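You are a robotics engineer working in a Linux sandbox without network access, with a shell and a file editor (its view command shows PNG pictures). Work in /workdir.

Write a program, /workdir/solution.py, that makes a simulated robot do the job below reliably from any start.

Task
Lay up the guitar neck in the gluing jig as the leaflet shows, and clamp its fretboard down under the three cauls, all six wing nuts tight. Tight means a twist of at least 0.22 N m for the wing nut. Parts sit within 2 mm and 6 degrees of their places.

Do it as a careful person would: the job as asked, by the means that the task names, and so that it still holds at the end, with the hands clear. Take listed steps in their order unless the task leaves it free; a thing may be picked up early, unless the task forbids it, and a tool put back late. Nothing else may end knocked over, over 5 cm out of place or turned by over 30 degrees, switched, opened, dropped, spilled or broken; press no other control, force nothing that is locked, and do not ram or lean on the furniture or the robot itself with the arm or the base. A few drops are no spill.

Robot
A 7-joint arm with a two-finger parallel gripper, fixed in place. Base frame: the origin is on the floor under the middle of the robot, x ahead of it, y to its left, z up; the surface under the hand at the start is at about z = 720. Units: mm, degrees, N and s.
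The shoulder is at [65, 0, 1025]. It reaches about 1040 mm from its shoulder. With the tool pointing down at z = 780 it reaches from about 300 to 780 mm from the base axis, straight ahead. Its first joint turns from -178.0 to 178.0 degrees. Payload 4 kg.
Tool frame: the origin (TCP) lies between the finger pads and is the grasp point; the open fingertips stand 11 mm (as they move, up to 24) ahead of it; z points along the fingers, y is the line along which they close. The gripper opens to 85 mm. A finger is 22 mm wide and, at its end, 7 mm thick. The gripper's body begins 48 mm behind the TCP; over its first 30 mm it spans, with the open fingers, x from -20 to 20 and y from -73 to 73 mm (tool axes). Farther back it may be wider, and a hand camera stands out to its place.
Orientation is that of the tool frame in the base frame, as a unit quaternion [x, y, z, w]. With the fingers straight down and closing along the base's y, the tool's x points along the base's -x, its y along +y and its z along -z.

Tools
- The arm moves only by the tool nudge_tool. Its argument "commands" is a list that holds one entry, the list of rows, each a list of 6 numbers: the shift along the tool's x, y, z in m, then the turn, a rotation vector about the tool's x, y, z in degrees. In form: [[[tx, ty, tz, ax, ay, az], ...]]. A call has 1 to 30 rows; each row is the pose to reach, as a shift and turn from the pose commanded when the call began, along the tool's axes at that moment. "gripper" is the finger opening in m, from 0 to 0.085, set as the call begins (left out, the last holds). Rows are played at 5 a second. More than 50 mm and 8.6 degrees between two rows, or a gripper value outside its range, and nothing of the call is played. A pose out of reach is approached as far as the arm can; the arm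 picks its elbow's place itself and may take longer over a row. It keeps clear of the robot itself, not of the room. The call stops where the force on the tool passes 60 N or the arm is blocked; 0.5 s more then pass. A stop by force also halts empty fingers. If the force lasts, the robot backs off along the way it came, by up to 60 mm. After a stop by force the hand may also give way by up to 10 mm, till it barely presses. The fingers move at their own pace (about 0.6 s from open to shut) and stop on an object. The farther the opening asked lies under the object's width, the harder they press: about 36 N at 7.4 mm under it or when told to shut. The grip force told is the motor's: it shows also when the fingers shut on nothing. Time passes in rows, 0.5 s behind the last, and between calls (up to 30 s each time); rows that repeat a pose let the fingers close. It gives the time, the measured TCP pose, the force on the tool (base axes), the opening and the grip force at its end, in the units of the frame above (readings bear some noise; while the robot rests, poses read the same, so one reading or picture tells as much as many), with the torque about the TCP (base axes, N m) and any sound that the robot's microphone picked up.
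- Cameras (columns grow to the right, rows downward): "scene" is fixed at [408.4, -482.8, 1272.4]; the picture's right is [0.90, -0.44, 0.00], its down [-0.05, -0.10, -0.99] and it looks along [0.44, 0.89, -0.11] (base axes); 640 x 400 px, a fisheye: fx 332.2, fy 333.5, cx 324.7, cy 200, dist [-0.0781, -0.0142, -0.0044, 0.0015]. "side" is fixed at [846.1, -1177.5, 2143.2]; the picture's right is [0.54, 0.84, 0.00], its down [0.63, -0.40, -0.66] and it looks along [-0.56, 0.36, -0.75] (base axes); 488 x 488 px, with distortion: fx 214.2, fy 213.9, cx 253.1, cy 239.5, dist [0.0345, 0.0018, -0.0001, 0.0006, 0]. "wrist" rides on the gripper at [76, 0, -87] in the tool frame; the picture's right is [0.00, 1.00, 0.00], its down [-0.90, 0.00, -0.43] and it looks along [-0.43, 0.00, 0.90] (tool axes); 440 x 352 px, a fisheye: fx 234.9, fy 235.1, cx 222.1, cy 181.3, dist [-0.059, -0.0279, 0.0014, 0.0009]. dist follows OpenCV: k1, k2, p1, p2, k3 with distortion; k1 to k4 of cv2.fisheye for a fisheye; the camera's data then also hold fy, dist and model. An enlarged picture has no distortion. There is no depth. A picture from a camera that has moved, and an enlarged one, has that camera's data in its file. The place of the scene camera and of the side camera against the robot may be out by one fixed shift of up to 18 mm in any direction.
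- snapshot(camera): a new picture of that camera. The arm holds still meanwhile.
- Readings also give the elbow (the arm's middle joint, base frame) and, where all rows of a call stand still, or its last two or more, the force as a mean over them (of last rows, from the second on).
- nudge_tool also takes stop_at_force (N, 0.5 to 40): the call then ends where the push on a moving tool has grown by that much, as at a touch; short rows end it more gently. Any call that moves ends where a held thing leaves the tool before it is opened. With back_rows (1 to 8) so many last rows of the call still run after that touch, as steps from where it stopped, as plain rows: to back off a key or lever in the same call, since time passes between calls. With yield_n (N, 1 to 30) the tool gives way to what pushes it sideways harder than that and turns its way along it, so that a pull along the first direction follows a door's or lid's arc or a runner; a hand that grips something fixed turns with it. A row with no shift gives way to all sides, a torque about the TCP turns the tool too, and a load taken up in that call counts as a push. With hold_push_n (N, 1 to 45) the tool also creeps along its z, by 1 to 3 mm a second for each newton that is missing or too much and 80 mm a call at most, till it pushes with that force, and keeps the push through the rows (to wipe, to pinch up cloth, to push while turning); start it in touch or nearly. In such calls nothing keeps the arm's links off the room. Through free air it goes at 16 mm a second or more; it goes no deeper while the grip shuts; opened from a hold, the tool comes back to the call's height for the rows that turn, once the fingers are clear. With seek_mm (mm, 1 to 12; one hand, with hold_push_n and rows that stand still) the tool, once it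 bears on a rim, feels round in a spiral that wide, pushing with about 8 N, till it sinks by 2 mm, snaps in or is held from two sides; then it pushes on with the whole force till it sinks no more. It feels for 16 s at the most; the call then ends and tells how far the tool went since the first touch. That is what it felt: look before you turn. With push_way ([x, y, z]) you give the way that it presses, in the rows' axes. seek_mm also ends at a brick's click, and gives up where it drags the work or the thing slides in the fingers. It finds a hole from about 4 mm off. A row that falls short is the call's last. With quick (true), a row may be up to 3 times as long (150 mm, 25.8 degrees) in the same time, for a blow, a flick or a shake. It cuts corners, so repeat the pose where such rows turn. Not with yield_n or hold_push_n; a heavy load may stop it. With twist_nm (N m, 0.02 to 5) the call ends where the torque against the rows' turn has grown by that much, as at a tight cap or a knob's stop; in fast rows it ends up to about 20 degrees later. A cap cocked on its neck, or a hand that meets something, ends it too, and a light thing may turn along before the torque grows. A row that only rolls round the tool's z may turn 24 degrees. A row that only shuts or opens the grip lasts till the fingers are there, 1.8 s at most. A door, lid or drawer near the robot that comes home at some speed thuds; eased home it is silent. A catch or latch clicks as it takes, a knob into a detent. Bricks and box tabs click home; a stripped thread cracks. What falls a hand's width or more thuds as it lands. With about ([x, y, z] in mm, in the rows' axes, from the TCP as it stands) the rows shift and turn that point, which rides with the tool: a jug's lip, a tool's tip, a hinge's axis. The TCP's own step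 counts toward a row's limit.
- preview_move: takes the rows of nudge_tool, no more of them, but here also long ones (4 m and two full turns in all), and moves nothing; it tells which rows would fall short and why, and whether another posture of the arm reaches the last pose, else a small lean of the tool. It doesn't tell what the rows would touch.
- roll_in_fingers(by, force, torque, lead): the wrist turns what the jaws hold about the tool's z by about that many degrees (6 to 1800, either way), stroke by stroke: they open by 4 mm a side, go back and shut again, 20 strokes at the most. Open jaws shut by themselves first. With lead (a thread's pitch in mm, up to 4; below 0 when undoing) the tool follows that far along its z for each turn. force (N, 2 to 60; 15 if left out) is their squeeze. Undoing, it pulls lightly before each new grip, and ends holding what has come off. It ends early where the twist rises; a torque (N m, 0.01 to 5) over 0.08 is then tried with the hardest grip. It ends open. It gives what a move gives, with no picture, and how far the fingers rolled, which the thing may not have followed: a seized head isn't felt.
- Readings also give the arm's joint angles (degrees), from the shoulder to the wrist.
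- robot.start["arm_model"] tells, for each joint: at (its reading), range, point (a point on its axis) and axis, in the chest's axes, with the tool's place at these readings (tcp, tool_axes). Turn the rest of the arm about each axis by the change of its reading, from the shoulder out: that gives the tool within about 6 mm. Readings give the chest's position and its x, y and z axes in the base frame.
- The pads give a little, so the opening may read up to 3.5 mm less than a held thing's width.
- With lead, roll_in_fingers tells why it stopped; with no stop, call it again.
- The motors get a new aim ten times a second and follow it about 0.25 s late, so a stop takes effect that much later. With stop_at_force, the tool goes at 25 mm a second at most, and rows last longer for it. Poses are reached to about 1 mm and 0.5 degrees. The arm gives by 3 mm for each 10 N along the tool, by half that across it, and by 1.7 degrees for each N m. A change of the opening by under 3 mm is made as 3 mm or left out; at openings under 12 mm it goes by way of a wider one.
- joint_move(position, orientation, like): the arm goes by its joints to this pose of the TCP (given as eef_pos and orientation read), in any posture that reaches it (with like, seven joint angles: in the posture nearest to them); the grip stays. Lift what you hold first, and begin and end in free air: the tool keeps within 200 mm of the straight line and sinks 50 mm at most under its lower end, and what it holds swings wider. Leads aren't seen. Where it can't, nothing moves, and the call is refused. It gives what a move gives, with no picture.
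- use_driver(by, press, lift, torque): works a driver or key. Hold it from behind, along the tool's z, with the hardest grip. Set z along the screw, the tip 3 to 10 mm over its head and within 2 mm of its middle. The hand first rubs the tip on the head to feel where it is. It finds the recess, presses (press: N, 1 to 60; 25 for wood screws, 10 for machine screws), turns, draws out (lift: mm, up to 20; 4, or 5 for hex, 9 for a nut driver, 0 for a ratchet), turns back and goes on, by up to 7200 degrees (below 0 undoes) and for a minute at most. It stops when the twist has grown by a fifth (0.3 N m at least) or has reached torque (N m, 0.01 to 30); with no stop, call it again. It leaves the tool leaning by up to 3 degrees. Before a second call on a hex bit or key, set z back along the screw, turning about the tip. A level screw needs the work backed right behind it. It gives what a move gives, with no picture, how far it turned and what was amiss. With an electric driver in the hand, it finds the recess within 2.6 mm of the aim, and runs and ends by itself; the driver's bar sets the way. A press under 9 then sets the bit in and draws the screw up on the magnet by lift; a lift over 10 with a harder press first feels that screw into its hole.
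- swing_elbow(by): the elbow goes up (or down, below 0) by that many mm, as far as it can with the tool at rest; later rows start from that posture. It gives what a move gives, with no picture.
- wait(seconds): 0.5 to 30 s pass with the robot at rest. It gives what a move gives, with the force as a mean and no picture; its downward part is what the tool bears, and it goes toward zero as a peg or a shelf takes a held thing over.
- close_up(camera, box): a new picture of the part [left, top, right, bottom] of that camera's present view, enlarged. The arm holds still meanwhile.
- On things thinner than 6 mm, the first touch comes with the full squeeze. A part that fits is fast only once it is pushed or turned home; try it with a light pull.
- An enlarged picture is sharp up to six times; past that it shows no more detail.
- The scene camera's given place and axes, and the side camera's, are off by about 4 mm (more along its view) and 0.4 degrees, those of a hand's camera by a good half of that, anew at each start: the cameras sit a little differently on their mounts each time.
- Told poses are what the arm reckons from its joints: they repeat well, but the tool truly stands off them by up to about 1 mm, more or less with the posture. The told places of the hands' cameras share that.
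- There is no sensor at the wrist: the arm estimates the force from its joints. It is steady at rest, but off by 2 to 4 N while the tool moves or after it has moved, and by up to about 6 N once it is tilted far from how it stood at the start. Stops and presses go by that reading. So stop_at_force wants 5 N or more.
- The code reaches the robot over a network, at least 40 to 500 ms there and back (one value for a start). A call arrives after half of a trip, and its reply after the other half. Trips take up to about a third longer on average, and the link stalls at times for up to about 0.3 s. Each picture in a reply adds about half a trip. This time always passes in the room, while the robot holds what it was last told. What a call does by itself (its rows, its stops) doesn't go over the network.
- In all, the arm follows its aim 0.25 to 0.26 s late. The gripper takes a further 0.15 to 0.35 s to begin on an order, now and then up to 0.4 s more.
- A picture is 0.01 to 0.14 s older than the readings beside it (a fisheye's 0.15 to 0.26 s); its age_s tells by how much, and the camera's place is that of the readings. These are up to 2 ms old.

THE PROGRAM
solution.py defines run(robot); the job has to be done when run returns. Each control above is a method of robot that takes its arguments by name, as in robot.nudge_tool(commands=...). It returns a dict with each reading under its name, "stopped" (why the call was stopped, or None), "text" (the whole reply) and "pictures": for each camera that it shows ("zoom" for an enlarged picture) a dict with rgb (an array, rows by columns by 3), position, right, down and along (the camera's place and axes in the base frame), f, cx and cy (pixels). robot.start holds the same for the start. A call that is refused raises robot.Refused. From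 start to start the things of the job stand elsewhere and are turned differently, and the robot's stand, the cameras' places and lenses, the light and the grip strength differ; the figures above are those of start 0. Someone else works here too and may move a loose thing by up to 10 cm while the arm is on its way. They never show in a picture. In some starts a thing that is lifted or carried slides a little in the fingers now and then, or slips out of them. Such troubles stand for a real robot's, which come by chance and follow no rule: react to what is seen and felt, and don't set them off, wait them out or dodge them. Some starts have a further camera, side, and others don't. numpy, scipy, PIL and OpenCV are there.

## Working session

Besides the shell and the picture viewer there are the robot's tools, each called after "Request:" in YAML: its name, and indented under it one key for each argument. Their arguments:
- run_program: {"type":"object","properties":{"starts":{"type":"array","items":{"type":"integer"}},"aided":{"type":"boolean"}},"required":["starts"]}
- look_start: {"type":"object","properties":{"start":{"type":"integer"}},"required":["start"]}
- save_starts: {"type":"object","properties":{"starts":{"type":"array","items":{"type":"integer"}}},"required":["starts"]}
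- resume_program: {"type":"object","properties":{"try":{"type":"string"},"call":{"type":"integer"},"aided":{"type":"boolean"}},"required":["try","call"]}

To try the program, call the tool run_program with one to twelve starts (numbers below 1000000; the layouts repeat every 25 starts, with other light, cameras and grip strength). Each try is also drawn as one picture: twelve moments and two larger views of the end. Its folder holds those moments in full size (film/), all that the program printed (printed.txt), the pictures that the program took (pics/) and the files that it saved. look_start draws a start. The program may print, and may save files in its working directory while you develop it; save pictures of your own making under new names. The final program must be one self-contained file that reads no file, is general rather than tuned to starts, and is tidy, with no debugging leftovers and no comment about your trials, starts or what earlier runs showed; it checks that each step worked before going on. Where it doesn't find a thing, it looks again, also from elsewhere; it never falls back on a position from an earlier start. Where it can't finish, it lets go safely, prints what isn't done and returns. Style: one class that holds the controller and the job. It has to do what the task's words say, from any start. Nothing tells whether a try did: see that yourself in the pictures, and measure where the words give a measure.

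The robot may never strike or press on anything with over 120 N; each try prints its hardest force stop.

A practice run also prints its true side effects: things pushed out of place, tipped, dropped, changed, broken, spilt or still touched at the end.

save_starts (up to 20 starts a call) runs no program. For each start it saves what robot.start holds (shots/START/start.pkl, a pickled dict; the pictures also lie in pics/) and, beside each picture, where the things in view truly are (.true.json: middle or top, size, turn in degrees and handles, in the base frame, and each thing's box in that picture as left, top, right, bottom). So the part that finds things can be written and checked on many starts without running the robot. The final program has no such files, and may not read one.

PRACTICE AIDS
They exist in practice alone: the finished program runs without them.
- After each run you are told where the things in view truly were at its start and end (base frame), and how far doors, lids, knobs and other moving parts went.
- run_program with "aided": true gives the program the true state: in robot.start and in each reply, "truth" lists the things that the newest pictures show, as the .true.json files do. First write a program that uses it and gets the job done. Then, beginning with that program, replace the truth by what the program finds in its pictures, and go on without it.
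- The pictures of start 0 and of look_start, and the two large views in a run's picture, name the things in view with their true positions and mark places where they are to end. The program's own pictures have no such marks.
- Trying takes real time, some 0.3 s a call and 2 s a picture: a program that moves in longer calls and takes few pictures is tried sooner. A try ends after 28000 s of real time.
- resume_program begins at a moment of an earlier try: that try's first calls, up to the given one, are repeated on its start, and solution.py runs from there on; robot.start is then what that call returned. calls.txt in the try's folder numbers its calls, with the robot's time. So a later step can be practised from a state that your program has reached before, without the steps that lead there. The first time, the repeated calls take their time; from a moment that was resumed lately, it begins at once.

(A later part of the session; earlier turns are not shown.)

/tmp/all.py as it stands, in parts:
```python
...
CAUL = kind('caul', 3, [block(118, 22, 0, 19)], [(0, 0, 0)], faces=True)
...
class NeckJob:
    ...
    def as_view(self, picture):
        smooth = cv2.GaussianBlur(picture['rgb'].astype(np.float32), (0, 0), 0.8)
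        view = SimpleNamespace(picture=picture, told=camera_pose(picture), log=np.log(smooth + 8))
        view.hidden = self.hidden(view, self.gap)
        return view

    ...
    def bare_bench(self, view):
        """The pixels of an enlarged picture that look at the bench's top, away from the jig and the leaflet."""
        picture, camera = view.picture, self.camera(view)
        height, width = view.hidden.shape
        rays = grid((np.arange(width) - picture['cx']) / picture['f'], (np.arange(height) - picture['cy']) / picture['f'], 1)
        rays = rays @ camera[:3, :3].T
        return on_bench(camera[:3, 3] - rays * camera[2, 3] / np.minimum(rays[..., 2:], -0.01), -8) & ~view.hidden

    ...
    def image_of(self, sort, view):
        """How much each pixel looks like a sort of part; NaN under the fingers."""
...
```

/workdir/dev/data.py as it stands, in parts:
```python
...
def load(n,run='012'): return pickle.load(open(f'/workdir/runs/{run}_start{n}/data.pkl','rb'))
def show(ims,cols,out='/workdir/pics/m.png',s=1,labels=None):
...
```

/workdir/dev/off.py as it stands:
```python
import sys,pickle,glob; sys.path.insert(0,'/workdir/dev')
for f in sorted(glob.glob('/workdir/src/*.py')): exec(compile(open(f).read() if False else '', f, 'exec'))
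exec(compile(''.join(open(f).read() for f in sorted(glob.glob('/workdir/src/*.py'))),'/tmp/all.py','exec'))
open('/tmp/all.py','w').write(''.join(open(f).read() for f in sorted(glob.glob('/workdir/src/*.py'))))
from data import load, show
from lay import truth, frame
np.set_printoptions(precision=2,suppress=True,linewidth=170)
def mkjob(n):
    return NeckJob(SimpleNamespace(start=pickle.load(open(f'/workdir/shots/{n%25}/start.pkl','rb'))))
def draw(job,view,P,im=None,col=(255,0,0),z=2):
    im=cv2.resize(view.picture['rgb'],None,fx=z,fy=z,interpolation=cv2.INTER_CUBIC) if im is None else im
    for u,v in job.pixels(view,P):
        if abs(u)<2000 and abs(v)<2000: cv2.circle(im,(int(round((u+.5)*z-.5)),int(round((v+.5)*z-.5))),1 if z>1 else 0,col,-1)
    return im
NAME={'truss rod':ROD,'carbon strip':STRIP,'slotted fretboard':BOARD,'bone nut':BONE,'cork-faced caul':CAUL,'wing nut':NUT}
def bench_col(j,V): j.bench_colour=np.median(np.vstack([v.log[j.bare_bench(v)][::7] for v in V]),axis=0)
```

```bash
cd /workdir && cat dev/t5.py dev/t7.py dev/t9.py dev/data.py dev/lay.py dev/pk.py dev/mont.py; ls runs; ls runs/012_start0; cat shots/0/pics/000_wrist.true.json | head -c 1500
```

```text
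exec(open('/workdir/dev/off.py').read())
from collections import defaultdict
R=defaultdict(list); cal={}
for n in range(12):
    d=load(n); j=mkjob(n); V=[j.as_view(d[k]['picture']) for k in d if k.startswith('cal')]
    o,ex,ey,a=frame(truth(n)); j.frame=move(*o,720)@turn(z=a)
    sh=j.calibrate(V,[5,5,1,.1,.1,1,2.5,2.5,5,.25,.25,.25],[4,4,3,2,1,.6,.6]); cal[n]=(j.frame,j.mount_error)
    pairs=neck_marks(); res=[]
    for v in V:
        c,s=j.fit([(v,j.brightness(v),lambda *_:pairs)],lambda c,v:inverse(j.camera(v))@from_step(c),[1,1,1,1e-3,1e-3,1e-3],[.6,.6]); res.append(c[2])
        T=inverse(j.camera(v)); e=j.edges_near(v,j.brightness(v),apply(T,pairs),.8)
        miss=((e.points-j.pixels(v,pairs[:,0]))*e.normals).sum(1)/e.scale
        for p,m,w in zip(pairs,miss,e.weight):
            if w>.9:
                t=p[1]-p[0]
                key=('x',round(p[0,0],1),int(np.sign(t[1]))) if abs(t[1])>.05 else ('y',round(p[0,1],1) if abs(p[0,1])<20 else (99*np.sign(p[0,1])),int(p[0,0]//150),-int(np.sign(t[0])))
                R[key].append(m*key[-1])
    print(n,round(sh,2),'jig',to_step(inverse(move(*o,720)@turn(z=a))@j.frame),'mount',to_step(j.mount_error),'zres',np.array(res))
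for k in sorted(R,key=lambda k:(k[0],k[1])): print(tuple(map(str,k)),len(R[k]),round(np.median(R[k]),2),end=' | ')
pickle.dump(cal,open('/workdir/dev/cal.pkl','wb'))
exec(open('/workdir/dev/off.py').read())
import time
cal=pickle.load(open('/workdir/dev/cal.pkl','rb'))
for n in map(int,sys.argv[1:]):
    d=load(n); j=mkjob(n); j.frame,j.mount_error=cal[n]; V=[j.as_view(d[f'sur{k}']['picture']) for k in range(8)]; bench_col(j,V); T=truth(n); ims=[]; print('start',n,end=' ')
    for t in T:
        if t['name']=='leaflet': print('leaflet',apply(inverse(j.frame),t['centre']),wrap(t['yaw']-heading(j.frame[:3,0])).round(),end='')
    print()
    for K in (BOARD,ROD,STRIP,CAUL,NUT,BONE):
        t=time.time(); F=j.spot(K,V,(-660,460,-340,150),floor=8 if K.size[0]>200 else 0); tt=[apply(inverse(j.frame),x['centre']) for x in T if NAME.get(x['name']) is K]
        out=[]
        for f in F[:K.count+1]:
            e=min(np.linalg.norm((centre(f)-q)[:2]) for q in tt); out.append(f'{f.score:.2f}'+('' if e<3 else f':{e:.0f}' if e<12 else f':X({centre(f)[0]:.0f},{centre(f)[1]:.0f})'))
        print('  ',K.name[:5],' '.join(out),end=' |'); j.parts+=F[:K.count]
        ims.append(j.from_above(K,V,grid(np.arange(-740,460,1.5),np.arange(150,-340,-1.5),10 if K is not ROD else 0)))
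    print(); 
    G=grid(np.arange(-740,460,1.5),np.arange(150,-340,-1.5),0); rgb=np.zeros(G.shape); best=np.full(G.shape[:2],1e9)
    for v in V:
        c=sample(v.picture['rgb'].astype(np.float32),j.pixels(v,G)); s=np.linalg.norm(G[...,:2]-j.camera(v)[:2,3],axis=-1); b=np.isfinite(c[...,0])&(s<best); rgb[b]=c[b]; best[b]=s[b]
    rgb[~on_bench(G,0)]*=.6; ims[1]=rgb
    show(ims,2)
exec(open('/workdir/dev/off.py').read())
import time
cal=pickle.load(open('/workdir/dev/cal.pkl','rb')); ims=[];L=[]; K={'wing':NUT,'bone':BONE,'cork':CAUL}; TN={v:k for k,v in NAME.items()}
for n in (0,1,2,5,6,7,8,10,11):
    d=load(n); j=mkjob(n); j.frame,j.mount_error=cal[n]; V=[j.as_view(d[f'sur{k}']['picture']) for k in range(8)]; bench_col(j,V)
    for k in [k for k in d if k[:4] in sys.argv[1:] and k[-1]=='a']:
        t0=time.time(); W=[j.as_view(d[x]['picture']) for x in (k,k[:-1]+'b') if x in d]; S=K[k[:4]]
        C=j.camera(W[0]); p=W[0].picture; r=C[:3,:3]@[(220-p['cx'])/p['f'],(220-p['cy'])/p['f'],1]; c=C[:3,3]-r*(C[2,3]-8)/r[2]
        F=j.spot(S,W[:1],(c[0]-90,c[0]+90,c[1]-90,c[1]+90)); g=min(F,key=lambda f:np.linalg.norm(centre(f)-c)); f=j.settle(g,W)
        t=min([t for t in d[k]['truth'] if t['name']==TN[S]],key=lambda t:np.linalg.norm(apply(inverse(j.frame),t['centre'])-centre(f)))
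        e=centre(f)-apply(inverse(j.frame),t['centre']); tilt=np.degrees(np.arccos(f.pose[2,2])); low=apply(f.pose,S.corners)[:,2].min()
        ye=wrap(heading(f.pose[:3,1])+heading(j.frame[:3,0])-t['yaw'],180)
        print(n,k,f'det {g.score:.2f} sc {f.score:.2f} sh {f.share:.2f} e',e.round(1),f'tilt {tilt:.0f}/{t["tilt"]} roll {np.degrees(np.arcsin(f.pose[2,1])):.0f} yaw {ye:.1f} low {low:.1f}')
        if f.share<.9 or abs(tilt-t['tilt'])>5 or np.abs(e).max()>1.8:
            for v in W:
                P=silhouette(shown_pieces(S,f.pose),v,inverse(j.camera(v))@f.pose); ims.append(draw(j,v,apply(f.pose,P[:,0]),z=2)[220:660,220:660] if S is not CAUL else draw(j,v,apply(f.pose,P[:,0]),z=1)); L.append(f'{n} {k}')
if ims: show(ims[:16],4,labels=L,s=.8)
import pickle,glob,numpy as np,cv2,sys
def load(n,run='012'): return pickle.load(open(f'/workdir/runs/{run}_start{n}/data.pkl','rb'))
def show(ims,cols,out='/workdir/pics/m.png',s=1,labels=None):
    h=max(i.shape[0] for i in ims); w=max(i.shape[1] for i in ims); rows=-(-len(ims)//cols); M=np.zeros((rows*h,cols*w,3),np.uint8)
    for k,i in enumerate(ims):
        i=np.nan_to_num(i)
        if i.ndim==2: i=np.dstack([i]*3)*(255 if i.max()<=1.01 else 1)
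        M[k//cols*h:k//cols*h+i.shape[0],k%cols*w:k%cols*w+i.shape[1]]=np.clip(i,0,255)[:,:,::-1]
    if s!=1: M=cv2.resize(M,None,fx=s,fy=s,interpolation=cv2.INTER_AREA if s<1 else cv2.INTER_CUBIC)
    for k,l in enumerate(labels or []): cv2.putText(M,str(l),(int(k%cols*w*s)+3,int(k//cols*h*s)+12),cv2.FONT_HERSHEY_SIMPLEX,.42,(0,255,255),1)
    cv2.imwrite(out,M)
import json,glob,numpy as np,pickle
def truth(n):
    out=[]
    for c in ('scene','wrist','side'):
        try: d=json.load(open(f'/workdir/shots/{n}/pics/000_{c}.true.json'))
        except FileNotFoundError: continue
        for t in d['things']:
            if not any(t['name']==u['name'] and t['centre']==u['centre'] for u in out): out.append(t)
    return out
def frame(T):
    rod=[t for t in T if t['name']=='truss rod'][0]
    a=np.radians(round(rod['yaw']/45)*45); ex=np.array([np.cos(a),np.sin(a)]); ey=np.array([-ex[1],ex[0]])
    o=np.array(rod['centre'][:2])+75.2*ex+164.5*ey
    return o,ex,ey,np.degrees(a)
if __name__=='__main__':
  for n in range(12):
    T=truth(n); o,ex,ey,a=frame(T); s=pickle.load(open(f'/workdir/shots/{n}/start.pkl','rb'))
    rb=-o; print(n,'O',o.round(),'yaw',a,'robot in J',round(rb@ex),round(rb@ey),'tcp',s['eef_pos'],'chest',s['chest position'], list(s['pictures']))
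    for nm in ('carbon strip','bone nut','cork-faced caul','wing nut'):
        print('    ',nm,' '.join(f"({(np.array(t['centre'][:2])-o)@ex:.0f},{(np.array(t['centre'][:2])-o)@ey:.0f},z{t['centre'][2]-720:.0f},y{(t['yaw']-a+180)%360-180:.0f},t{t['tilt']},r{np.hypot(*t['centre'][:2]):.0f})" for t in T if t['name']==nm))
  print(set(t['name'] for n in range(12) for t in truth(n)))
import sys,pickle,cv2,numpy as np,glob,os
d=sys.argv[1]; d=glob.glob(f'runs/{d}*')[0]; names=sys.argv[3:]; cols=int(sys.argv[2])
ims=[]
for n in names:
    for f in sorted(glob.glob(f'{d}/{n}.pkl')) or sorted(glob.glob(f'{d}/pics/{n}.png')) or sorted(glob.glob(f'{d}/{n}.png')) or sorted(glob.glob(f'{d}/{n}.jpg')):
        im=pickle.load(open(f,'rb'))['rgb'][:,:,::-1].copy() if f.endswith('pkl') else cv2.imread(f)
        if im.shape[1]>440: im=cv2.resize(im,(440,int(440*im.shape[0]/im.shape[1])),interpolation=cv2.INTER_AREA)
        c=np.zeros((440,440,3),np.uint8); c[:im.shape[0],:im.shape[1]]=im[:440]
        cv2.putText(c,os.path.basename(f)[:-4],(3,12),cv2.FONT_HERSHEY_SIMPLEX,.45,(0,255,255),1); ims.append(c)
while len(ims)%cols: ims.append(np.zeros((440,440,3),np.uint8))
M=np.vstack([np.hstack(ims[i:i+cols]) for i in range(0,len(ims),cols)])
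s=float(os.environ.get('S',1))
if s!=1: M=cv2.resize(M,None,fx=s,fy=s,interpolation=cv2.INTER_AREA if s<1 else cv2.INTER_CUBIC)
cv2.imwrite('pics/m.png',M)
import sys, cv2, numpy as np
out=sys.argv[1]; cols=int(sys.argv[2]); sc=float(sys.argv[3]); fs=sys.argv[4:]
rot = False
ims=[]
for f in fs:
    r=f.endswith('@')
    im=cv2.imread(f.rstrip('@'))
    if r: im=im[::-1,::-1].copy()
    im=cv2.resize(im,None,fx=sc,fy=sc,interpolation=cv2.INTER_CUBIC if sc>1 else cv2.INTER_AREA)
    cv2.putText(im,f.split('/')[-1][:24],(3,12),cv2.FONT_HERSHEY_SIMPLEX,.4,(0,255,255),1)
    ims.append(im)
h=max(i.shape[0] for i in ims); w=max(i.shape[1] for i in ims)
rows=-(-len(ims)//cols)
M=np.zeros((rows*h,cols*w,3),np.uint8)
for k,i in enumerate(ims): M[k//cols*h:k//cols*h+i.shape[0],k%cols*w:k%cols*w+i.shape[1]]=i
cv2.imwrite(out,M)
002_start1
003_start0
004_start8
005_start8
006_start8
007_start8
008_start8
009_start8
009_start9
010_start8
011_start8
012_start0
012_start1
012_start10
012_start11
012_start2
012_start3
012_start4
012_start5
012_start6
012_start7
012_start8
012_start9
calls.txt
data.pkl
film
film.png
moves.txt
pics
printed.txt
solution.py
{"time_s": 0.0, "things": [{"name": "truss rod", "centre": [316.0, 358.0, 733.0], "size": [420.0, 9.0, 9.0], "yaw": -45.0, "tilt": 0, "foot_top_z": [728.0, 737.0], "box": [125, 193, 252, 297]}, {"name": "carbon strip", "centre": [340.0, 382.0, 733.0], "size": [380.0, 5.0, 9.0], "yaw": -45.0, "tilt": 0, "foot_top_z": [728.0, 737.0], "box": [137, 212, 256, 300]}, {"name": "carbon strip", "centre": [364.0, 407.0, 733.0], "size": [380.0, 5.0, 9.0], "yaw": -45.0, "tilt": 0, "foot_top_z": [728.0, 737.0], "box": [148, 222, 267, 303]}, {"name": "slotted fretboard", "centre": [277.0, 319.0, 731.0], "size": [458.0, 56.0, 6.0], "yaw": -45.0, "tilt":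 0, "foot_top_z": [728.0, 734.0], "box": [135, 160, 245, 275]}, {"name": "bone nut", "centre": [574.0, 91.0, 726.0], "size": [6.0, 44.0, 12.0], "yaw": -114.0, "tilt": 0, "foot_top_z": [720.0, 732.0]}, {"name": "cork-faced caul", "centre": [554.0, 14.0, 729.0], "size": [22.0, 118.0, 19.0], "yaw": 42.0, "tilt": 0, "foot_top_z": [720.0, 739.0]}, {"name": "cork-faced caul", "centre": [536.0, 155.0, 729.0], "size": [22.0, 118.0, 19.0], "yaw": -26.0, "tilt": 0, "foot_top_z": [720.0, 739.0]}, {"name": "cork-faced caul", "centre": [668.0, 133.0, 729.0], "size": [22.0, 118.0, 19.0], "yaw": 85.0, "tilt": 0, "foot_top_z": [720.0, 739.0]}, {"name": "wing nut", "centre": [216.0, 589.0, 727.0], "size": [38.0, 15.0, 20.0], "yaw": -43.0, "tilt": 90, "foot_top_z": [714.0, 740.0], "box": [280, 209, 297, 223]}, {"name": "wing nut", "centre": [186.0, 574.0, 727.
```

View /workdir/start0/pics/000_wrist.png

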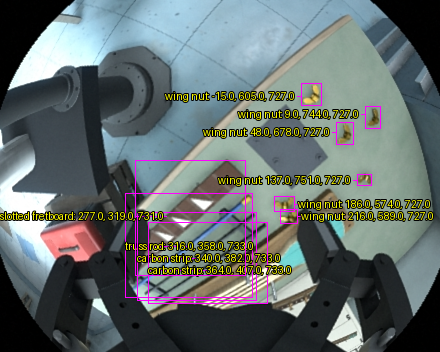

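View /workdir/start0/pics/000_scene.png

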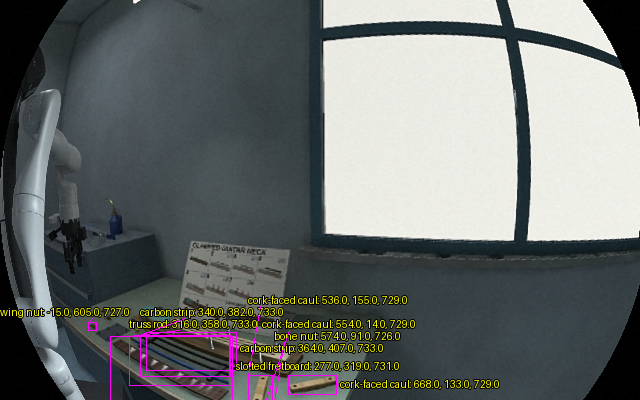

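```bash
cd /workdir && python3 dev/t9.py bone cork; python3 dev/t7.py 0; cat dev/base.py | head -130
```

```text
0 cork7a det 0.87 sc 0.87 sh 1.00 e [-0.4  0.4 -0.3] tilt 0/0 roll -0 yaw 0.2 low -0.9
0 bone8a det 0.67 sc 0.76 sh 1.00 e [-0.6  0.5 -0.4] tilt 0/0 roll -0 yaw -0.1 low -0.5
0 cork9a det 0.89 sc 0.89 sh 1.00 e [-0.3  0.1 -0.2] tilt 0/0 roll -0 yaw -0.3 low -1.0
0 cork10a det 0.69 sc 0.71 sh 1.00 e [-0.3  0.6  0.2] tilt 0/0 roll 0 yaw 0.1 low -0.6
1 bone7a det 0.79 sc 0.94 sh 1.00 e [ 1.3  0.2 -1. ] tilt 0/0 roll -0 yaw -0.0 low -1.6
1 cork8a det 0.88 sc 0.88 sh 1.00 e [ 1.3  0.1 -0.1] tilt 1/0 roll -0 yaw 0.0 low -2.0
1 cork9a det 0.90 sc 0.90 sh 1.00 e [ 0.7  0.  -0.5] tilt 1/0 roll -0 yaw -0.1 low -2.3
1 cork10a det 0.90 sc 0.89 sh 1.00 e [ 1.4 -0.7 -1. ] tilt 0/0 roll 0 yaw -0.2 low -2.2
2 cork7a det 0.86 sc 0.89 sh 1.00 e [-0.7  0.3 -0.6] tilt 1/0 roll 0 yaw -0.1 low -1.5
2 cork8a det 0.88 sc 0.89 sh 1.00 e [-0.3 -0.  -1.2] tilt 0/0 roll -0 yaw 0.4 low -1.6
2 bone9a det 0.83 sc 0.91 sh 0.93 e [-0.7 -0.6 -1.3] tilt 0/0 roll 0 yaw 0.4 low -1.3
2 cork10a det 0.87 sc 0.89 sh 1.00 e [-2.3 -0.1 -0.9] tilt 0/0 roll 0 yaw 0.4 low -1.9
5 cork7a det 0.30 sc 0.13 sh 0.04 e [16.4 30.9 -0.6] tilt 0/0 roll -0 yaw 45.0 low 0.5
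5 cork8a det 0.91 sc 0.90 sh 1.00 e [ 0.5 -0.6 -1.5] tilt 0/0 roll 0 yaw -0.0 low -0.3
5 cork9a det 0.79 sc 0.84 sh 1.00 e [ 0.6 -0.7 -1. ] tilt 1/0 roll 0 yaw 0.1 low -0.4
5 bone10a det 0.79 sc 0.92 sh 1.00 e [ 0.1 -0.5  0.8] tilt 0/0 roll -0 yaw -0.4 low 2.6
6 cork7a det 0.88 sc 0.90 sh 1.00 e [-0.6  0.9  0.5] tilt 0/0 roll -0 yaw 0.2 low -1.0
6 cork8a det 0.78 sc 0.87 sh 1.00 e [-0.3  0.4  0.7] tilt 0/0 roll -0 yaw -0.4 low -0.7
6 cork9a det 0.90 sc 0.90 sh 1.00 e [-0.4  0.6  0.7] tilt 0/0 roll 0 yaw 0.0 low -0.7
6 bone10a det 0.83 sc 0.92 sh 0.91 e [-0.6 -0.3  3.6] tilt 1/0 roll -0 yaw 0.2 low 2.7
7 cork7a det 0.89 sc 0.91 sh 1.00 e [-0.  -1.1 -0.5] tilt 1/0 roll 0 yaw -0.4 low -1.0
7 cork8a det 0.89 sc 0.90 sh 1.00 e [-0.1 -1.4 -1. ] tilt 0/0 roll -0 yaw -0.3 low -1.1
7 cork9a det 0.90 sc 0.90 sh 1.00 e [-0.3 -1.  -1. ] tilt 0/0 roll -0 yaw -0.5 low -0.8
7 bone10a det 0.86 sc 0.94 sh 1.00 e [ 0.6 -1.4 -0.7] tilt 0/0 roll 0 yaw 0.2 low 0.2
8 bone7a det 0.59 sc 0.59 sh 1.00 e [ 1.  -0.2 -0.4] tilt 0/0 roll 0 yaw -0.0 low 0.8
8 cork8a det 0.87 sc 0.90 sh 1.00 e [ 1.4  0.5 -1.2] tilt 0/0 roll -0 yaw 0.1 low -0.2
8 cork9a det 0.88 sc 0.90 sh 1.00 e [ 0.8  0.5 -2. ] tilt 0/0 roll -0 yaw 0.3 low -0.9
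8 cork10a det 0.85 sc 0.86 sh 1.00 e [ 1.5  0.4 -1.2] tilt 0/0 roll -0 yaw 0.0 low -0.2
10 cork7a det 0.86 sc 0.90 sh 1.00 e [-0.8 -0.2 -0.7] tilt 0/0 roll -0 yaw 0.5 low -1.4
10 cork8a det 0.88 sc 0.89 sh 1.00 e [-0.5 -0.3 -0.4] tilt 0/0 roll -0 yaw -0.1 low -0.9
10 bone9a det 0.81 sc 0.93 sh 0.92 e [-0.6 -1.4  2.3] tilt 0/0 roll 0 yaw -0.3 low 2.3
10 cork10a det 0.88 sc 0.90 sh 1.00 e [-1.  -0.9 -0.3] tilt 0/0 roll -0 yaw 0.0 low -0.7
11 cork7a det 0.89 sc 0.89 sh 1.00 e [-0.7 -0.8 -0.6] tilt 0/0 roll 0 yaw 0.2 low -1.1
11 cork8a det 0.63 sc 0.63 sh 1.00 e [-1.1 -0.1 -0.3] tilt 0/0 roll 0 yaw -0.3 low -0.8
11 cork9a det 0.88 sc 0.89 sh 1.00 e [-1.6 -1.  -0.2] tilt 0/0 roll -0 yaw -0.1 low -0.8
11 bone10a det 0.78 sc 0.91 sh 1.00 e [-1.2 -0.6  0.7] tilt 0/0 roll -0 yaw 0.3 low 0.9
start 0 
   fretb 0.84 0.28:X(232,-268) |   truss 0.53:8 |   carbo 0.74 0.72:4 0.46:X(114,-292) |   caul 0.85 0.83 0.76 0.53:X(371,-309) |   wing  0.92 0.89 0.85 0.82 0.80 0.74 0.31:X(309,-112) |   bone  0.75 0.64:X(-285,126) |
import numpy as np, cv2, json, pickle, time
from scipy.spatial.transform import Rotation as Rot

def rz(a): return Rot.from_euler('z', a, degrees=True).as_matrix()
def ry(a): return Rot.from_euler('y', a, degrees=True).as_matrix()
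def rx(a): return Rot.from_euler('x', a, degrees=True).as_matrix()
DOWN = np.diag([-1., 1., -1.])
class Arm:
    def __init__(s, robot):
        s.r = robot; s.take(robot.start); s.cp, s.cR = s.p.copy(), s.R.copy()
    def take(s, o):
        s.o = o; s.p = np.array(o['eef_pos'], float); s.R = Rot.from_quat(o['orientation']).as_matrix(); return o
    def go(s, p, R=None, step=45, turn=8, hold=0, **kw):
        p = np.array(p, float); R = s.cR if R is None else R
        while True:
            d = s.cR.T @ (p - s.cp); w = Rot.from_matrix(s.cR.T @ R).as_rotvec(degrees=True)
            n = max(1, int(np.ceil(max(np.linalg.norm(d)/step, np.linalg.norm(w)/turn))))
            m = min(n, 30 - hold)
            rows = [list(d*k/n/1000) + list(w*k/n) for k in range(1, m+1)]
            if m == n: rows += [rows[-1]]*hold
            o = s.take(s.r.nudge_tool(commands=[rows], **kw))
            if o['stopped']:
                print('STOP', o['text']); s.cp, s.cR = s.p.copy(), s.R.copy(); return o
            s.cp = s.cp + s.cR @ (d*m/n); s.cR = s.cR @ Rot.from_rotvec(w*m/n, degrees=True).as_matrix()
            if m == n: return o
    def cam_pose(s, target, dist, yaw, tilt=0):
        """tool pose so that the camera looks at target; tilt 0 = camera straight down"""
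        R = rz(yaw) @ DOWN @ ry(25.5 - tilt)
        along = R @ np.array([-0.43, 0, 0.903])
        c = np.array(target) - dist*along
        return c - R @ np.array([76, 0, -87.]), R

class Kin:
    def __init__(s, start):
        m = start['arm_model']; c = np.array(start['chest position'], float)
        s.at = np.array(m['at']); s.lo, s.hi = np.array(m['range']).T
        s.pt = np.array(m['point']) + c; s.ax = np.array(m['axis']); s.ax /= np.linalg.norm(s.ax, axis=1)[:, None]
        s.p0 = np.array(m['tcp']) + c; s.R0 = Rot.from_matrix(np.array(m['tool_axes']).T).as_matrix()
    def fk(s, q):
        R = np.eye(3); t = np.zeros(3); P = []; A = []
        for i in range(7):
            P.append(R @ s.pt[i] + t); A.append(R @ s.ax[i])
            Ri = cv2.Rodrigues(s.ax[i]*np.radians(q[i]-s.at[i]))[0]
            t = t + R @ (s.pt[i] - Ri @ s.pt[i]); R = R @ Ri
        return R @ s.p0 + t, R @ s.R0, np.array(P), np.array(A)
    def ik(s, p, R, q0, margin=3):
        q = np.array(q0, float)
        for it in range(100):
            pp, RR, P, A = s.fk(q)
            e = np.r_[(p-pp)/300, cv2.Rodrigues(R @ RR.T)[0].ravel()]
            if np.abs(e).max() < 1e-3: return q
            J = np.vstack([np.cross(A, pp-P).T/300, A.T])
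            dq = J.T @ np.linalg.solve(J @ J.T + 1e-3*np.eye(6), e)
            dq *= min(1, .3/np.abs(dq).max())
            q = np.clip(q + np.degrees(dq), s.lo+margin, s.hi-margin)
        return None
    def best(s, p, R):
        az = np.degrees(np.arctan2(p[1], p[0]-60))
        out = []
        for j7 in (0, 100, -100):
            q = s.ik(p, R, [az, 35, 0, 75, 0, 70, j7])
            if q is not None: out.append(q)
        return min(out, key=lambda q: abs(q[2])+abs(q[4])+.2*abs(q[6])) if out else None
def look_pose(target, dist, az, tilt, px=(0,0)):
    """camera on the side az (deg) of the tool; tilt = lean of the view from straight down, toward az"""
    R = rz(az+180) @ DOWN @ ry(25.5 + tilt)
    along = R @ np.array([-0.43, 0, 0.903])
    c = np.array(target, float) - dist*along
    return c - R @ np.array([76, 0, -87.]), R

def unit(az): return np.array([np.cos(np.radians(az)), np.sin(np.radians(az)), 0.])
def pose_R(az, lean=0): return rz(az+180) @ DOWN @ ry(lean)   # camera on side az, fingers lean toward az
def tip(g): return 11 + .95*(np.sqrt(57.15**2-(g/2-4.9)**2) - 43.04)
class X:
    def __init__(s, robot):
        s.r = robot; s.take(robot.start); s.t0 = time.time()
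    def take(s, o):
        s.o = o; s.p = np.array(o['eef_pos'], float); s.R = Rot.from_quat(o['orientation']).as_matrix(); return o
    def say(s, tag):
        o = s.o; print(f"[{tag}] t={o['clock']} rt={time.time()-s.t0:.0f} p={o['eef_pos']} F={o['wrist_force']} T={o['ft_torque']} gap={o['finger_gap']} gf={o['grip_force']} q={np.round(o['joint angles']).astype(int).tolist()} ", [l[:150] for l in o['text'].split('\n') if l.split(':')[0] not in ('clock','eef_pos','orientation','wrist_force','ft_torque','finger_gap','grip_force','joint angles','elbow','chest position','chest axes') and not l.startswith('joints allow') and not l.startswith('truth')])
    def go(s, p, R=None, step=45, turn=8, hold=0, tag='go', **kw):
        p = np.array(p, float); R = s.R if R is None else R
        while True:
            d = s.R.T @ (p - s.p); w = Rot.from_matrix(s.R.T @ R).as_rotvec(degrees=True)
            n = max(1, int(np.ceil(max(np.linalg.norm(d)/step, np.linalg.norm(w)/turn))))
            m = min(n, 30 - hold)
            rows = [list(d*k/n/1000) + list(w*k/n) for k in range(1, m+1)]
            if m == n: rows += [rows[-1]]*hold
            o = s.take(s.r.nudge_tool(commands=[rows], **kw)); s.say(tag)
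            if o['stopped'] or m == n: return o
    def rel(s, d=(0,0,0), w=(0,0,0), n=1, hold=0, tag='rel', **kw):
        d=np.array(d,float); w=np.array(w,float)
        rows = [list(d*k/n/1000) + list(w*k/n) for k in range(1, n+1)]; rows += [rows[-1]]*hold
        o = s.take(s.r.nudge_tool(commands=[rows], **kw)); s.say(tag); return o
    def grip(s, g): return s.rel(gripper=g/1000, tag='grip')
    def roll(s, a, **kw): return s.rel(w=(0,0,a), n=int(np.ceil(abs(a)/23.9)), tag='roll', **kw)
    def zoom(s, name, P=None, w=80, cam='wrist', c=None):
        if c is None:
            q = s.R.T @ (np.array(P)-s.p) - [76,0,-87]; v = np.array([q[1], -.903*q[0]-.43*q[2], -.43*q[0]+.903*q[2]])
            th = np.arctan2(np.hypot(v[0],v[1]), v[2]); r = 235*th*(1-.059*th**2-.028*th**4)/max(np.hypot(v[0],v[1]),1e-6); c = (222+v[0]*r, 181+v[1]*r)
        o = s.r.close_up(camera=cam, box=[int(c[0]-w/2), int(c[1]-w/2), int(c[0]+w/2), int(c[1]+w/2)])
        z = o['pictures']['zoom']; z['tcp']=s.o['eef_pos']; z['quat']=s.o['orientation']; z['truth']=o.get('truth')
        pickle.dump(z, open(f'{name}.pkl','wb')); return z
    def near(s, z, name, P):
        t = z['truth']; t = t['things'] if isinstance(t, dict) else t
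        b = min([x for x in t if x['name']==name], key=lambda x: np.linalg.norm(np.array(x['centre'])-P)); print('truth', b); return b
class Y(X):
    def sync(s): s.cp, s.cR = s.p.copy(), s.R.copy()
    def cmd(s, poses, tag, **kw):
        rows = [list(s.cR.T@(p-s.cp)/1000)+list(Rot.from_matrix(s.cR.T@R).as_rotvec(degrees=True)) for p,R in poses]
        s.take(s.r.nudge_tool(commands=[rows], **kw)); s.cp, s.cR = poses[-1]
        if s.o['stopped'] or 'hold_push_n' in kw: s.cp = np.r_[s.cp[:2], s.p[2]]
        s.say(tag)
    def line(s, p, R, tag='line', step=45, turn=8, hold=0, **kw):
        p=np.array(p,float); w = Rot.from_matrix(s.cR.T @ R).as_rotvec(degrees=True)
        n = max(1, int(np.ceil(max(np.linalg.norm(p-s.cp)/step, np.linalg.norm(w)/turn))))
        ps=[(s.cp+(p-s.cp)*k/n, s.cR@Rot.from_rotvec(w*k/n,degrees=True).as_matrix()) for k in range(1,n+1)]
        s.cmd(ps+[ps[-1]]*hold, tag, **kw)
    def turn(s, a, per=23.9, dz=0, **kw):
        n=int(np.ceil(abs(a)/per)); rows=[[0,0,dz*k/n/1000,0,0,a*k/n] for k in range(1,n+1)]
        s.take(s.r.nudge_tool(commands=[rows], **kw)); s.cR=s.cR@rz(a); s.say(f'turn {a}')
```

View /workdir/pics/m.png

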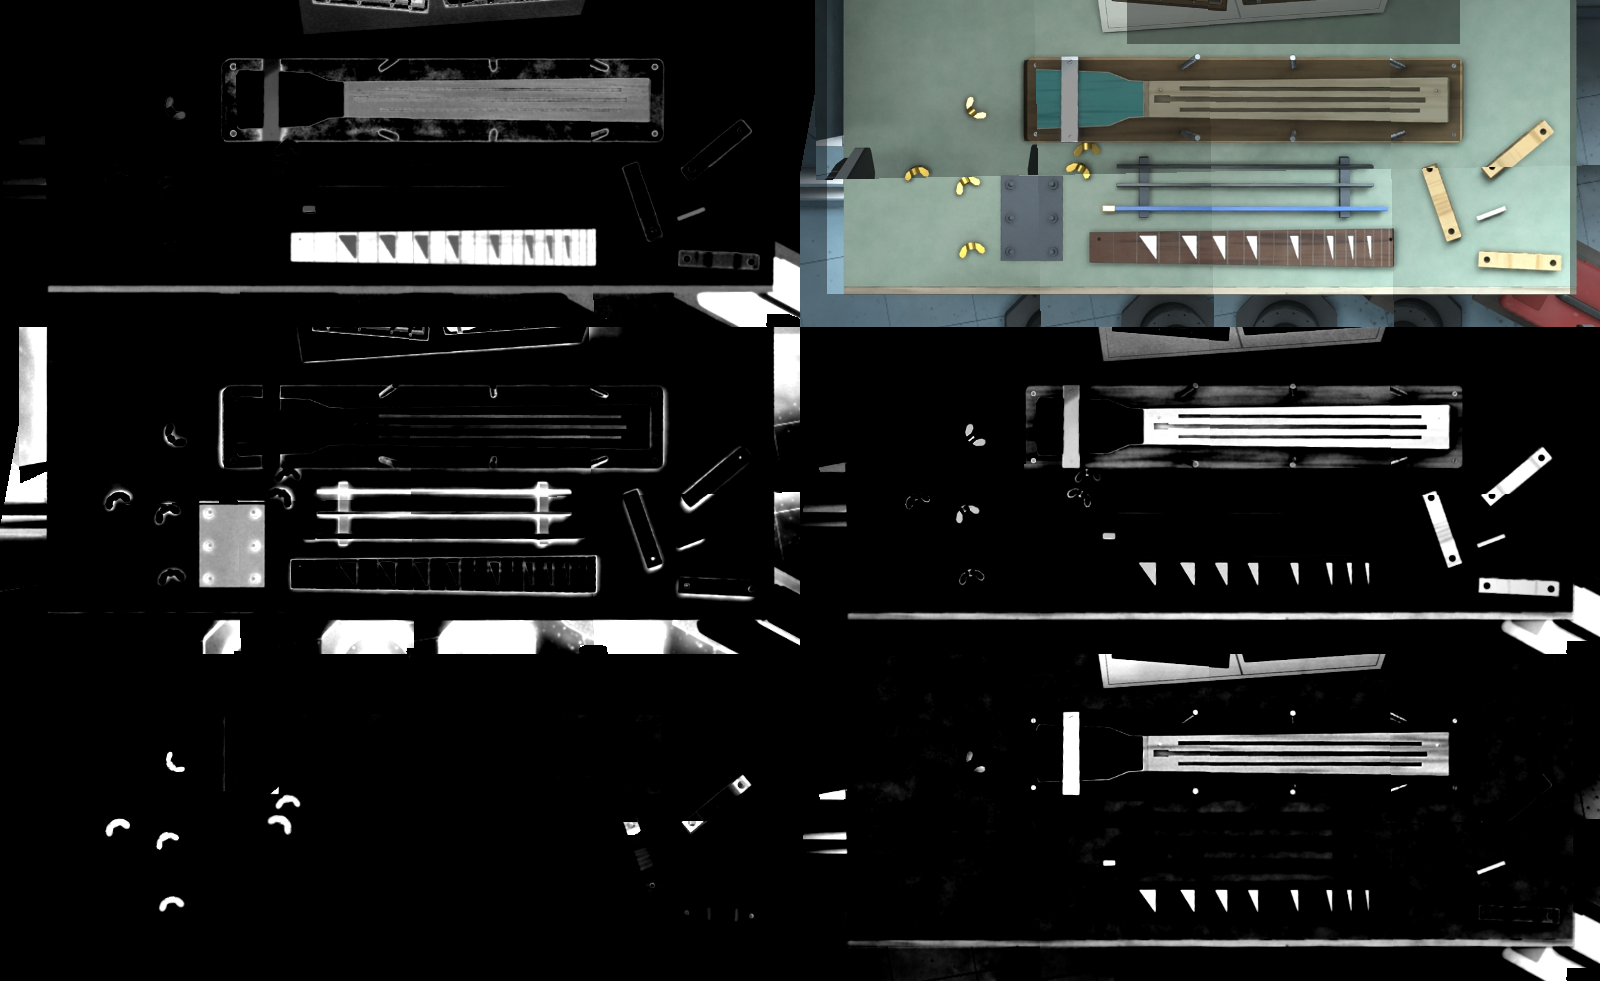

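```bash
cd /workdir && cat > dev/t10.py <<'E'
exec(open('/workdir/dev/off.py').read())
cal=pickle.load(open('/workdir/dev/cal.pkl','rb'))
n=5; d=load(n); j=mkjob(n); j.frame,j.mount_error=cal[n]; V=[j.as_view(d[f'sur{k}']['picture']) for k in range(8)]; bench_col(j,V)
print(j.bench_colour)
ims=[]
for k in ('cork7a','cork8a','cork9a'):
    v=j.as_view(d[k]['picture']); ims+= [v.picture['rgb'], j.image_of(CAUL,v), j.bare_bench(v)*1.0]
    print([np.round(t[200:240,200:240].mean(),2) for t in v.tones], np.median(v.log[j.bare_bench(v)],axis=0))
show(ims,3,s=.6)
E
python3 dev/t10.py
```

```text
[4.89 4.97 4.85]
[np.float32(0.06), np.float32(0.13), np.float32(0.11)] [4.99 5.07 4.91]
[np.float32(-0.01), np.float32(0.09), np.float32(0.08)] [5.01 5.1  4.95]
[np.float32(0.04), np.float32(0.09), np.float32(0.07)] [4.96 5.04 4.85]
```

View /workdir/pics/m.png

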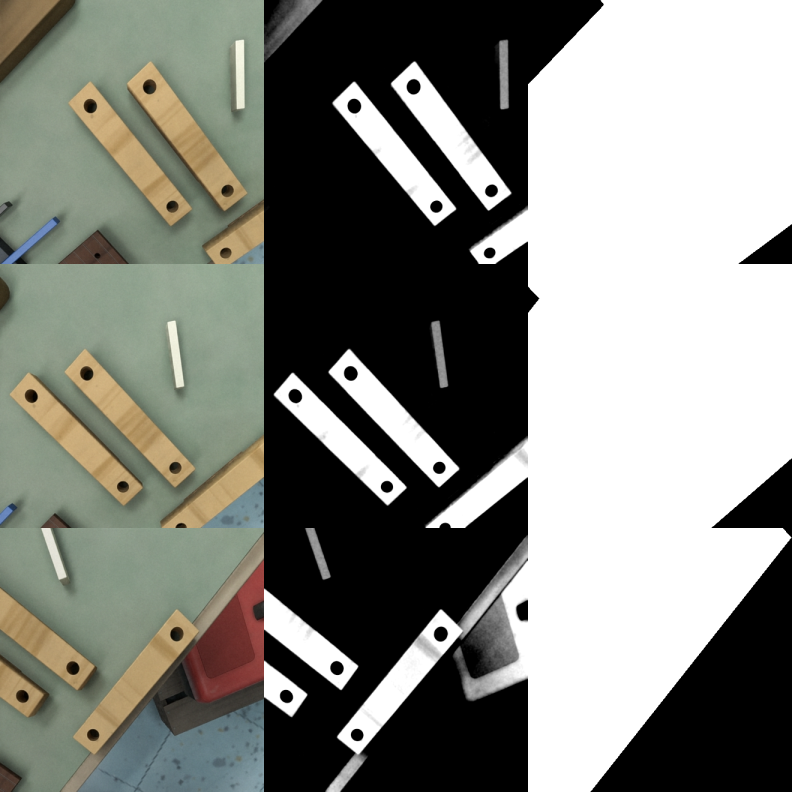

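```bash
cd /workdir && ls runs/011_start8/film runs/010_start8/film; python3 -c "
import cv2,glob
for f in sorted(glob.glob('runs/011_start8/film/*'))[:3]: print(f,cv2.imread(f).shape)
"; cat runs/012_start3/moves.txt | cut -c1-230 | head -24; python3 - <<'E'
import pickle
s=pickle.load(open('/workdir/shots/0/start.pkl','rb')); print(s['arm_model'])
E
```

```text
runs/010_start8/film:
00_96s.png
01_96s.png
02_102s.png
03_102s.png
04_111s.png
05_111s.png
06_134s.png
07_134s.png
08_142s.png
09_142s.png
10_150s.png
11_150s.png

runs/011_start8/film:
00_105s.png
01_111s.png
02_134s.png
03_142s.png
04_161s.png
05_170s.png
06_194s.png
07_207s.png
08_233s.png
09_248s.png
10_278s.png
11_287s.png
runs/011_start8/film/00_105s.png (400, 640, 3)
runs/011_start8/film/01_111s.png (400, 640, 3)
runs/011_start8/film/02_134s.png (400, 640, 3)
1 4.6 nudge_tool {'commands': 20, 'gripper': 0.085} p [236.6, 415.8, 420.5] F [2.4, -1.3, 0.4] T [0.18, 0.47, 0.27] gap 85.1 0.2 [71, 1, 5, 94, -1, 60, 1] None ['mean force: [2.62, -1.04, -0.08]']
2 snapshot {'camera': 'wrist'}
3 9.5 nudge_tool {'commands': 9, 'gripper': 0.085} p [444.5, 241.0, 419.7] F [1.3, 2.0, 0.6] T [-0.38, 0.38, 0.02] gap 85.1 0.0 [51, 1, 20, 94, -1, 61, 2] None ['mean force: [1.25, 1.3, 0.54]']
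4 snapshot {'camera': 'wrist'}
5 15.6 nudge_tool {'commands': 13, 'gripper': 0.085} p [291.4, -70.8, 242.0] F [0.8, 1.6, -0.2] T [-0.38, 0.05, 0.15] gap 85.1 0.0 [4, 32, 44, 87, -31, 63, 47] None ['mean force: [1.14, 1.25, -0.04]']
6 close_up {'camera': 'wrist', 'box': [110, 7, 330, 227]}
7 18.2 nudge_tool {'commands': 9, 'gripper': 0.085} p [10.3, -70.4, 241.4] F [1.2, -1.5, 0.3] T [0.04, 0.08, 0.17] gap 85.1 0.1 [42, 29, 47, 93, -25, 58, 11] None ['mean force: [1.3, -1.07, 0.12]']
8 close_up {'camera': 'wrist', 'box': [111, 7, 331, 228]}
9 20.6 nudge_tool {'commands': 8, 'gripper': 0.085} p [-249.6, -70.1, 241.6] F [0.8, -0.4, 0.8] T [-0.1, 0.0, 0.0] gap 85.1 0.1 [60, 44, 46, 68, -27, 70, -18] None ['mean force: [0.89, -0.04, 0.67]']
10 close_up {'camera': 'wrist', 'box': [111, 7, 331, 228]}
11 23.1 nudge_tool {'commands': 8, 'gripper': 0.085} p [-494.3, -39.1, 229.2] F [1.6, 0.6, 0.3] T [-0.32, 0.15, -0.08] gap 85.1 0.1 [62, 61, 39, 34, -28, 67, -14] None ['mean force: [1.48, 0.41, 0.59]']
12 close_up {'camera': 'wrist', 'box': [112, 69, 332, 289]}
13 25.5 nudge_tool {'commands': 8, 'gripper': 0.085} p [-509.6, -260.1, 241.3] F [-0.6, -1.3, 2.2] T [-0.05, 0.0, 0.05] gap 85.1 0.0 [78, 58, 44, 35, -28, 89, -54] None ['mean force: [-0.22, -1.26, 2.08]']
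14 close_up {'camera': 'wrist', 'box': [111, 8, 332, 228]}
15 28.1 nudge_tool {'commands': 8, 'gripper': 0.085} p [-249.4, -259.9, 241.6] F [1.3, -0.4, 2.7] T [-0.17, 0.38, 0.14] gap 85.1 0.2 [89, 28, 52, 98, -17, 58, -33] None ['mean force: [1.55, -0.65, 2.82]']
16 close_up {'camera': 'wrist', 'box': [111, 8, 332, 228]}
17 30.5 nudge_tool {'commands': 8, 'gripper': 0.085} p [10.4, -261.0, 241.5] F [1.3, 0.9, 0.1] T [-0.3, 0.44, 0.07] gap 85.1 0.0 [80, 1, 63, 124, 3, 46, -19] None ['mean force: [1.41, 0.48, 0.23]']
18 close_up {'camera': 'wrist', 'box': [111, 7, 332, 227]}
19 33.3 nudge_tool {'commands': 9, 'gripper': 0.085} p [290.5, -260.3, 241.4] F [0.8, 0.0, 0.4] T [-0.18, 0.14, 0.01] gap 85.1 0.2 [79, -23, 100, 117, 24, 51, 10] None ['mean force: [0.63, -0.3, 0.6]']
20 close_up {'camera': 'wrist', 'box': [111, 7, 332, 228]}
21 35.7 nudge_tool {'commands': 8, 'gripper': 0.085} p [189.9, -60.2, 201.6] F [0.4, -0.7, 1.5] T [-0.28, 0.08, 0.17] gap 85.1 0.1 [132, -38, 125, 95, 38, 55, -19] None ['mean force: [0.72, -0.74, 1.53]']
22 close_up {'camera': 'wrist', 'box': [163, 59, 281, 176]}
23 39.7 nudge_tool {'commands': 16, 'gripper': 0.085} p [113.7, -0.8, 124.4] F [0.2, -0.6, 1.7] T [-0.07, -0.1, 0.23] gap 85.1 0.1 [157, -51, 142, 77, 32, 63, -109] None ['mean force: [0.56, -0.6, 1.75]']
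24 close_up {'camera': 'wrist', 'box': [132, 0, 310, 178]}
{'at': [91.32, 22.61, -1.75, 86.37, 0.72, 71.01, 86.82], 'range': [[-175.0, 175.0], [-126.0, 126.0], [-175.0, 175.0], [2.0, 145.0], [-175.0, 175.0], [-117.0, 117.0], [-175.0, 175.0]], 'point': [[60.0, 0.0, -128.4], [65.4, 0.1, 0.0], [69.9, 81.1, 194.2], [61.7, 161.7, 388.5], [44.4, 358.2, 320.8], [38.7, 458.2, 286.4], [38.6, 458.2, 118.9]], 'axis': [[0.0, 0.0, 1.0], [-0.9997, -0.023, 0.0], [0.0088, -0.3844, -0.9231], [-0.9986, -0.0512, 0.0118], [0.0522, -0.9442, 0.3251], [-0.9985, -0.0553, -0.0002], [-0.0002, -0.0003, 1.0]], 'slides': [False, False, False, False, False, False, False], 'tcp': [38.6, 458.3, -23.1], 'tool_axes': [[-1.0, 0.0002, -0.0002], [0.0002, 1.0, 0.0003], [0.0002, 0.0003, -1.0]]}
```

View /workdir/runs/010_start8/film.png

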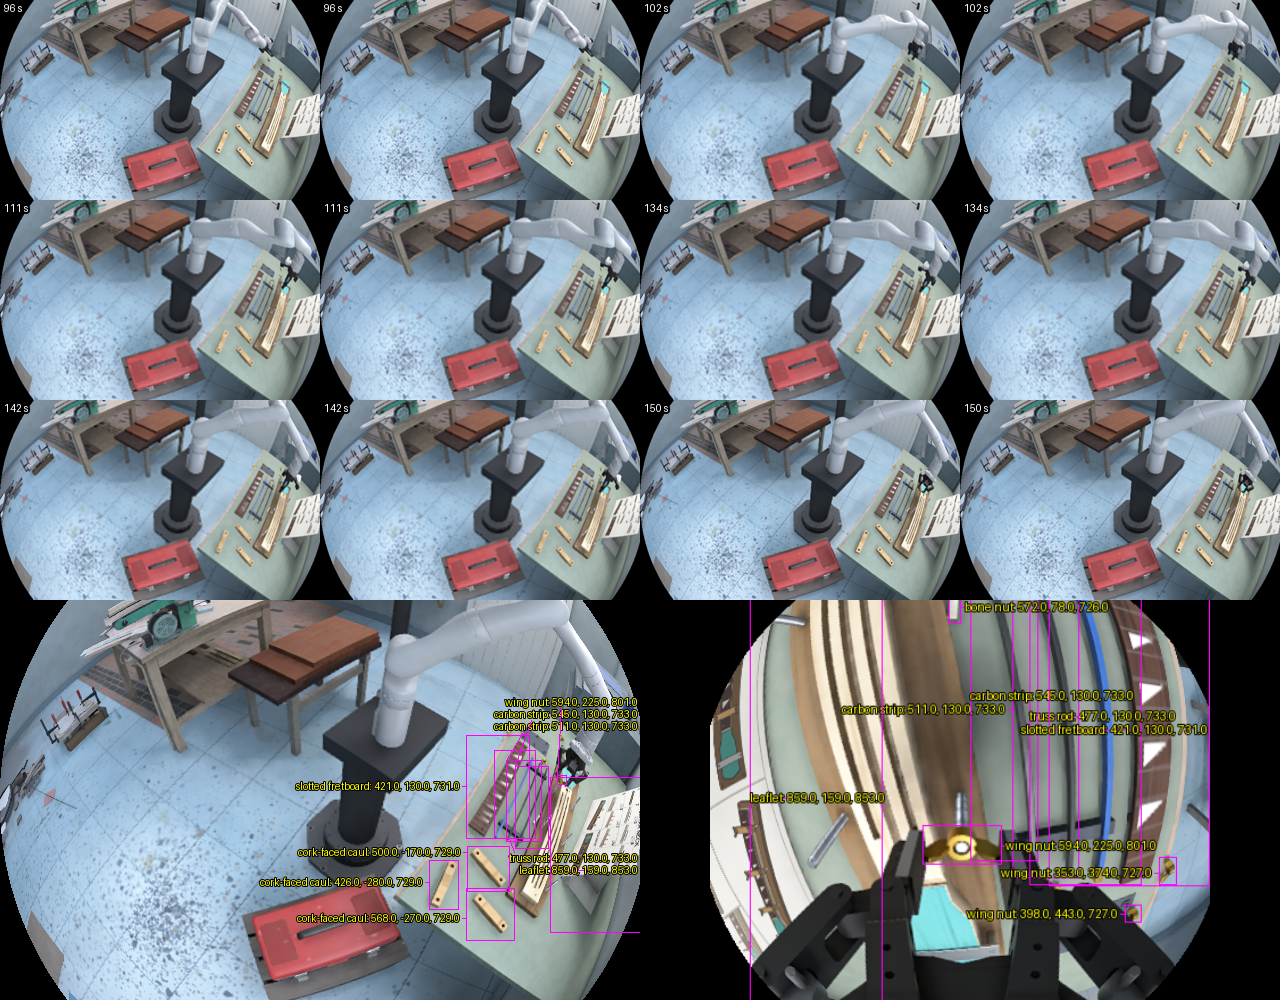

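```bash
cd /workdir && ls runs/003_start0/film runs/002_start1/film | head -30; python3 - <<'E'
import cv2,glob,numpy as np
ims=[]
for f in ['shots/%d/pics/000_scene.png'%n for n in range(12)]:
    im=cv2.imread(f); ims.append(cv2.resize(im,(400,250),interpolation=cv2.INTER_AREA))
cv2.imwrite('pics/m.png',np.vstack([np.hstack(ims[i:i+4]) for i in (0,4,8)]))
E
```

```text
runs/003_start0/film:
00_0s.png
01_0s.png
02_7s.png
03_7s.png
04_7s.png
05_7s.png
06_13s.png
07_13s.png
08_13s.png
09_13s.png
10_16s.png
11_16s.pngls: cannot access 'runs/002_start1/film': No such file or directory
```

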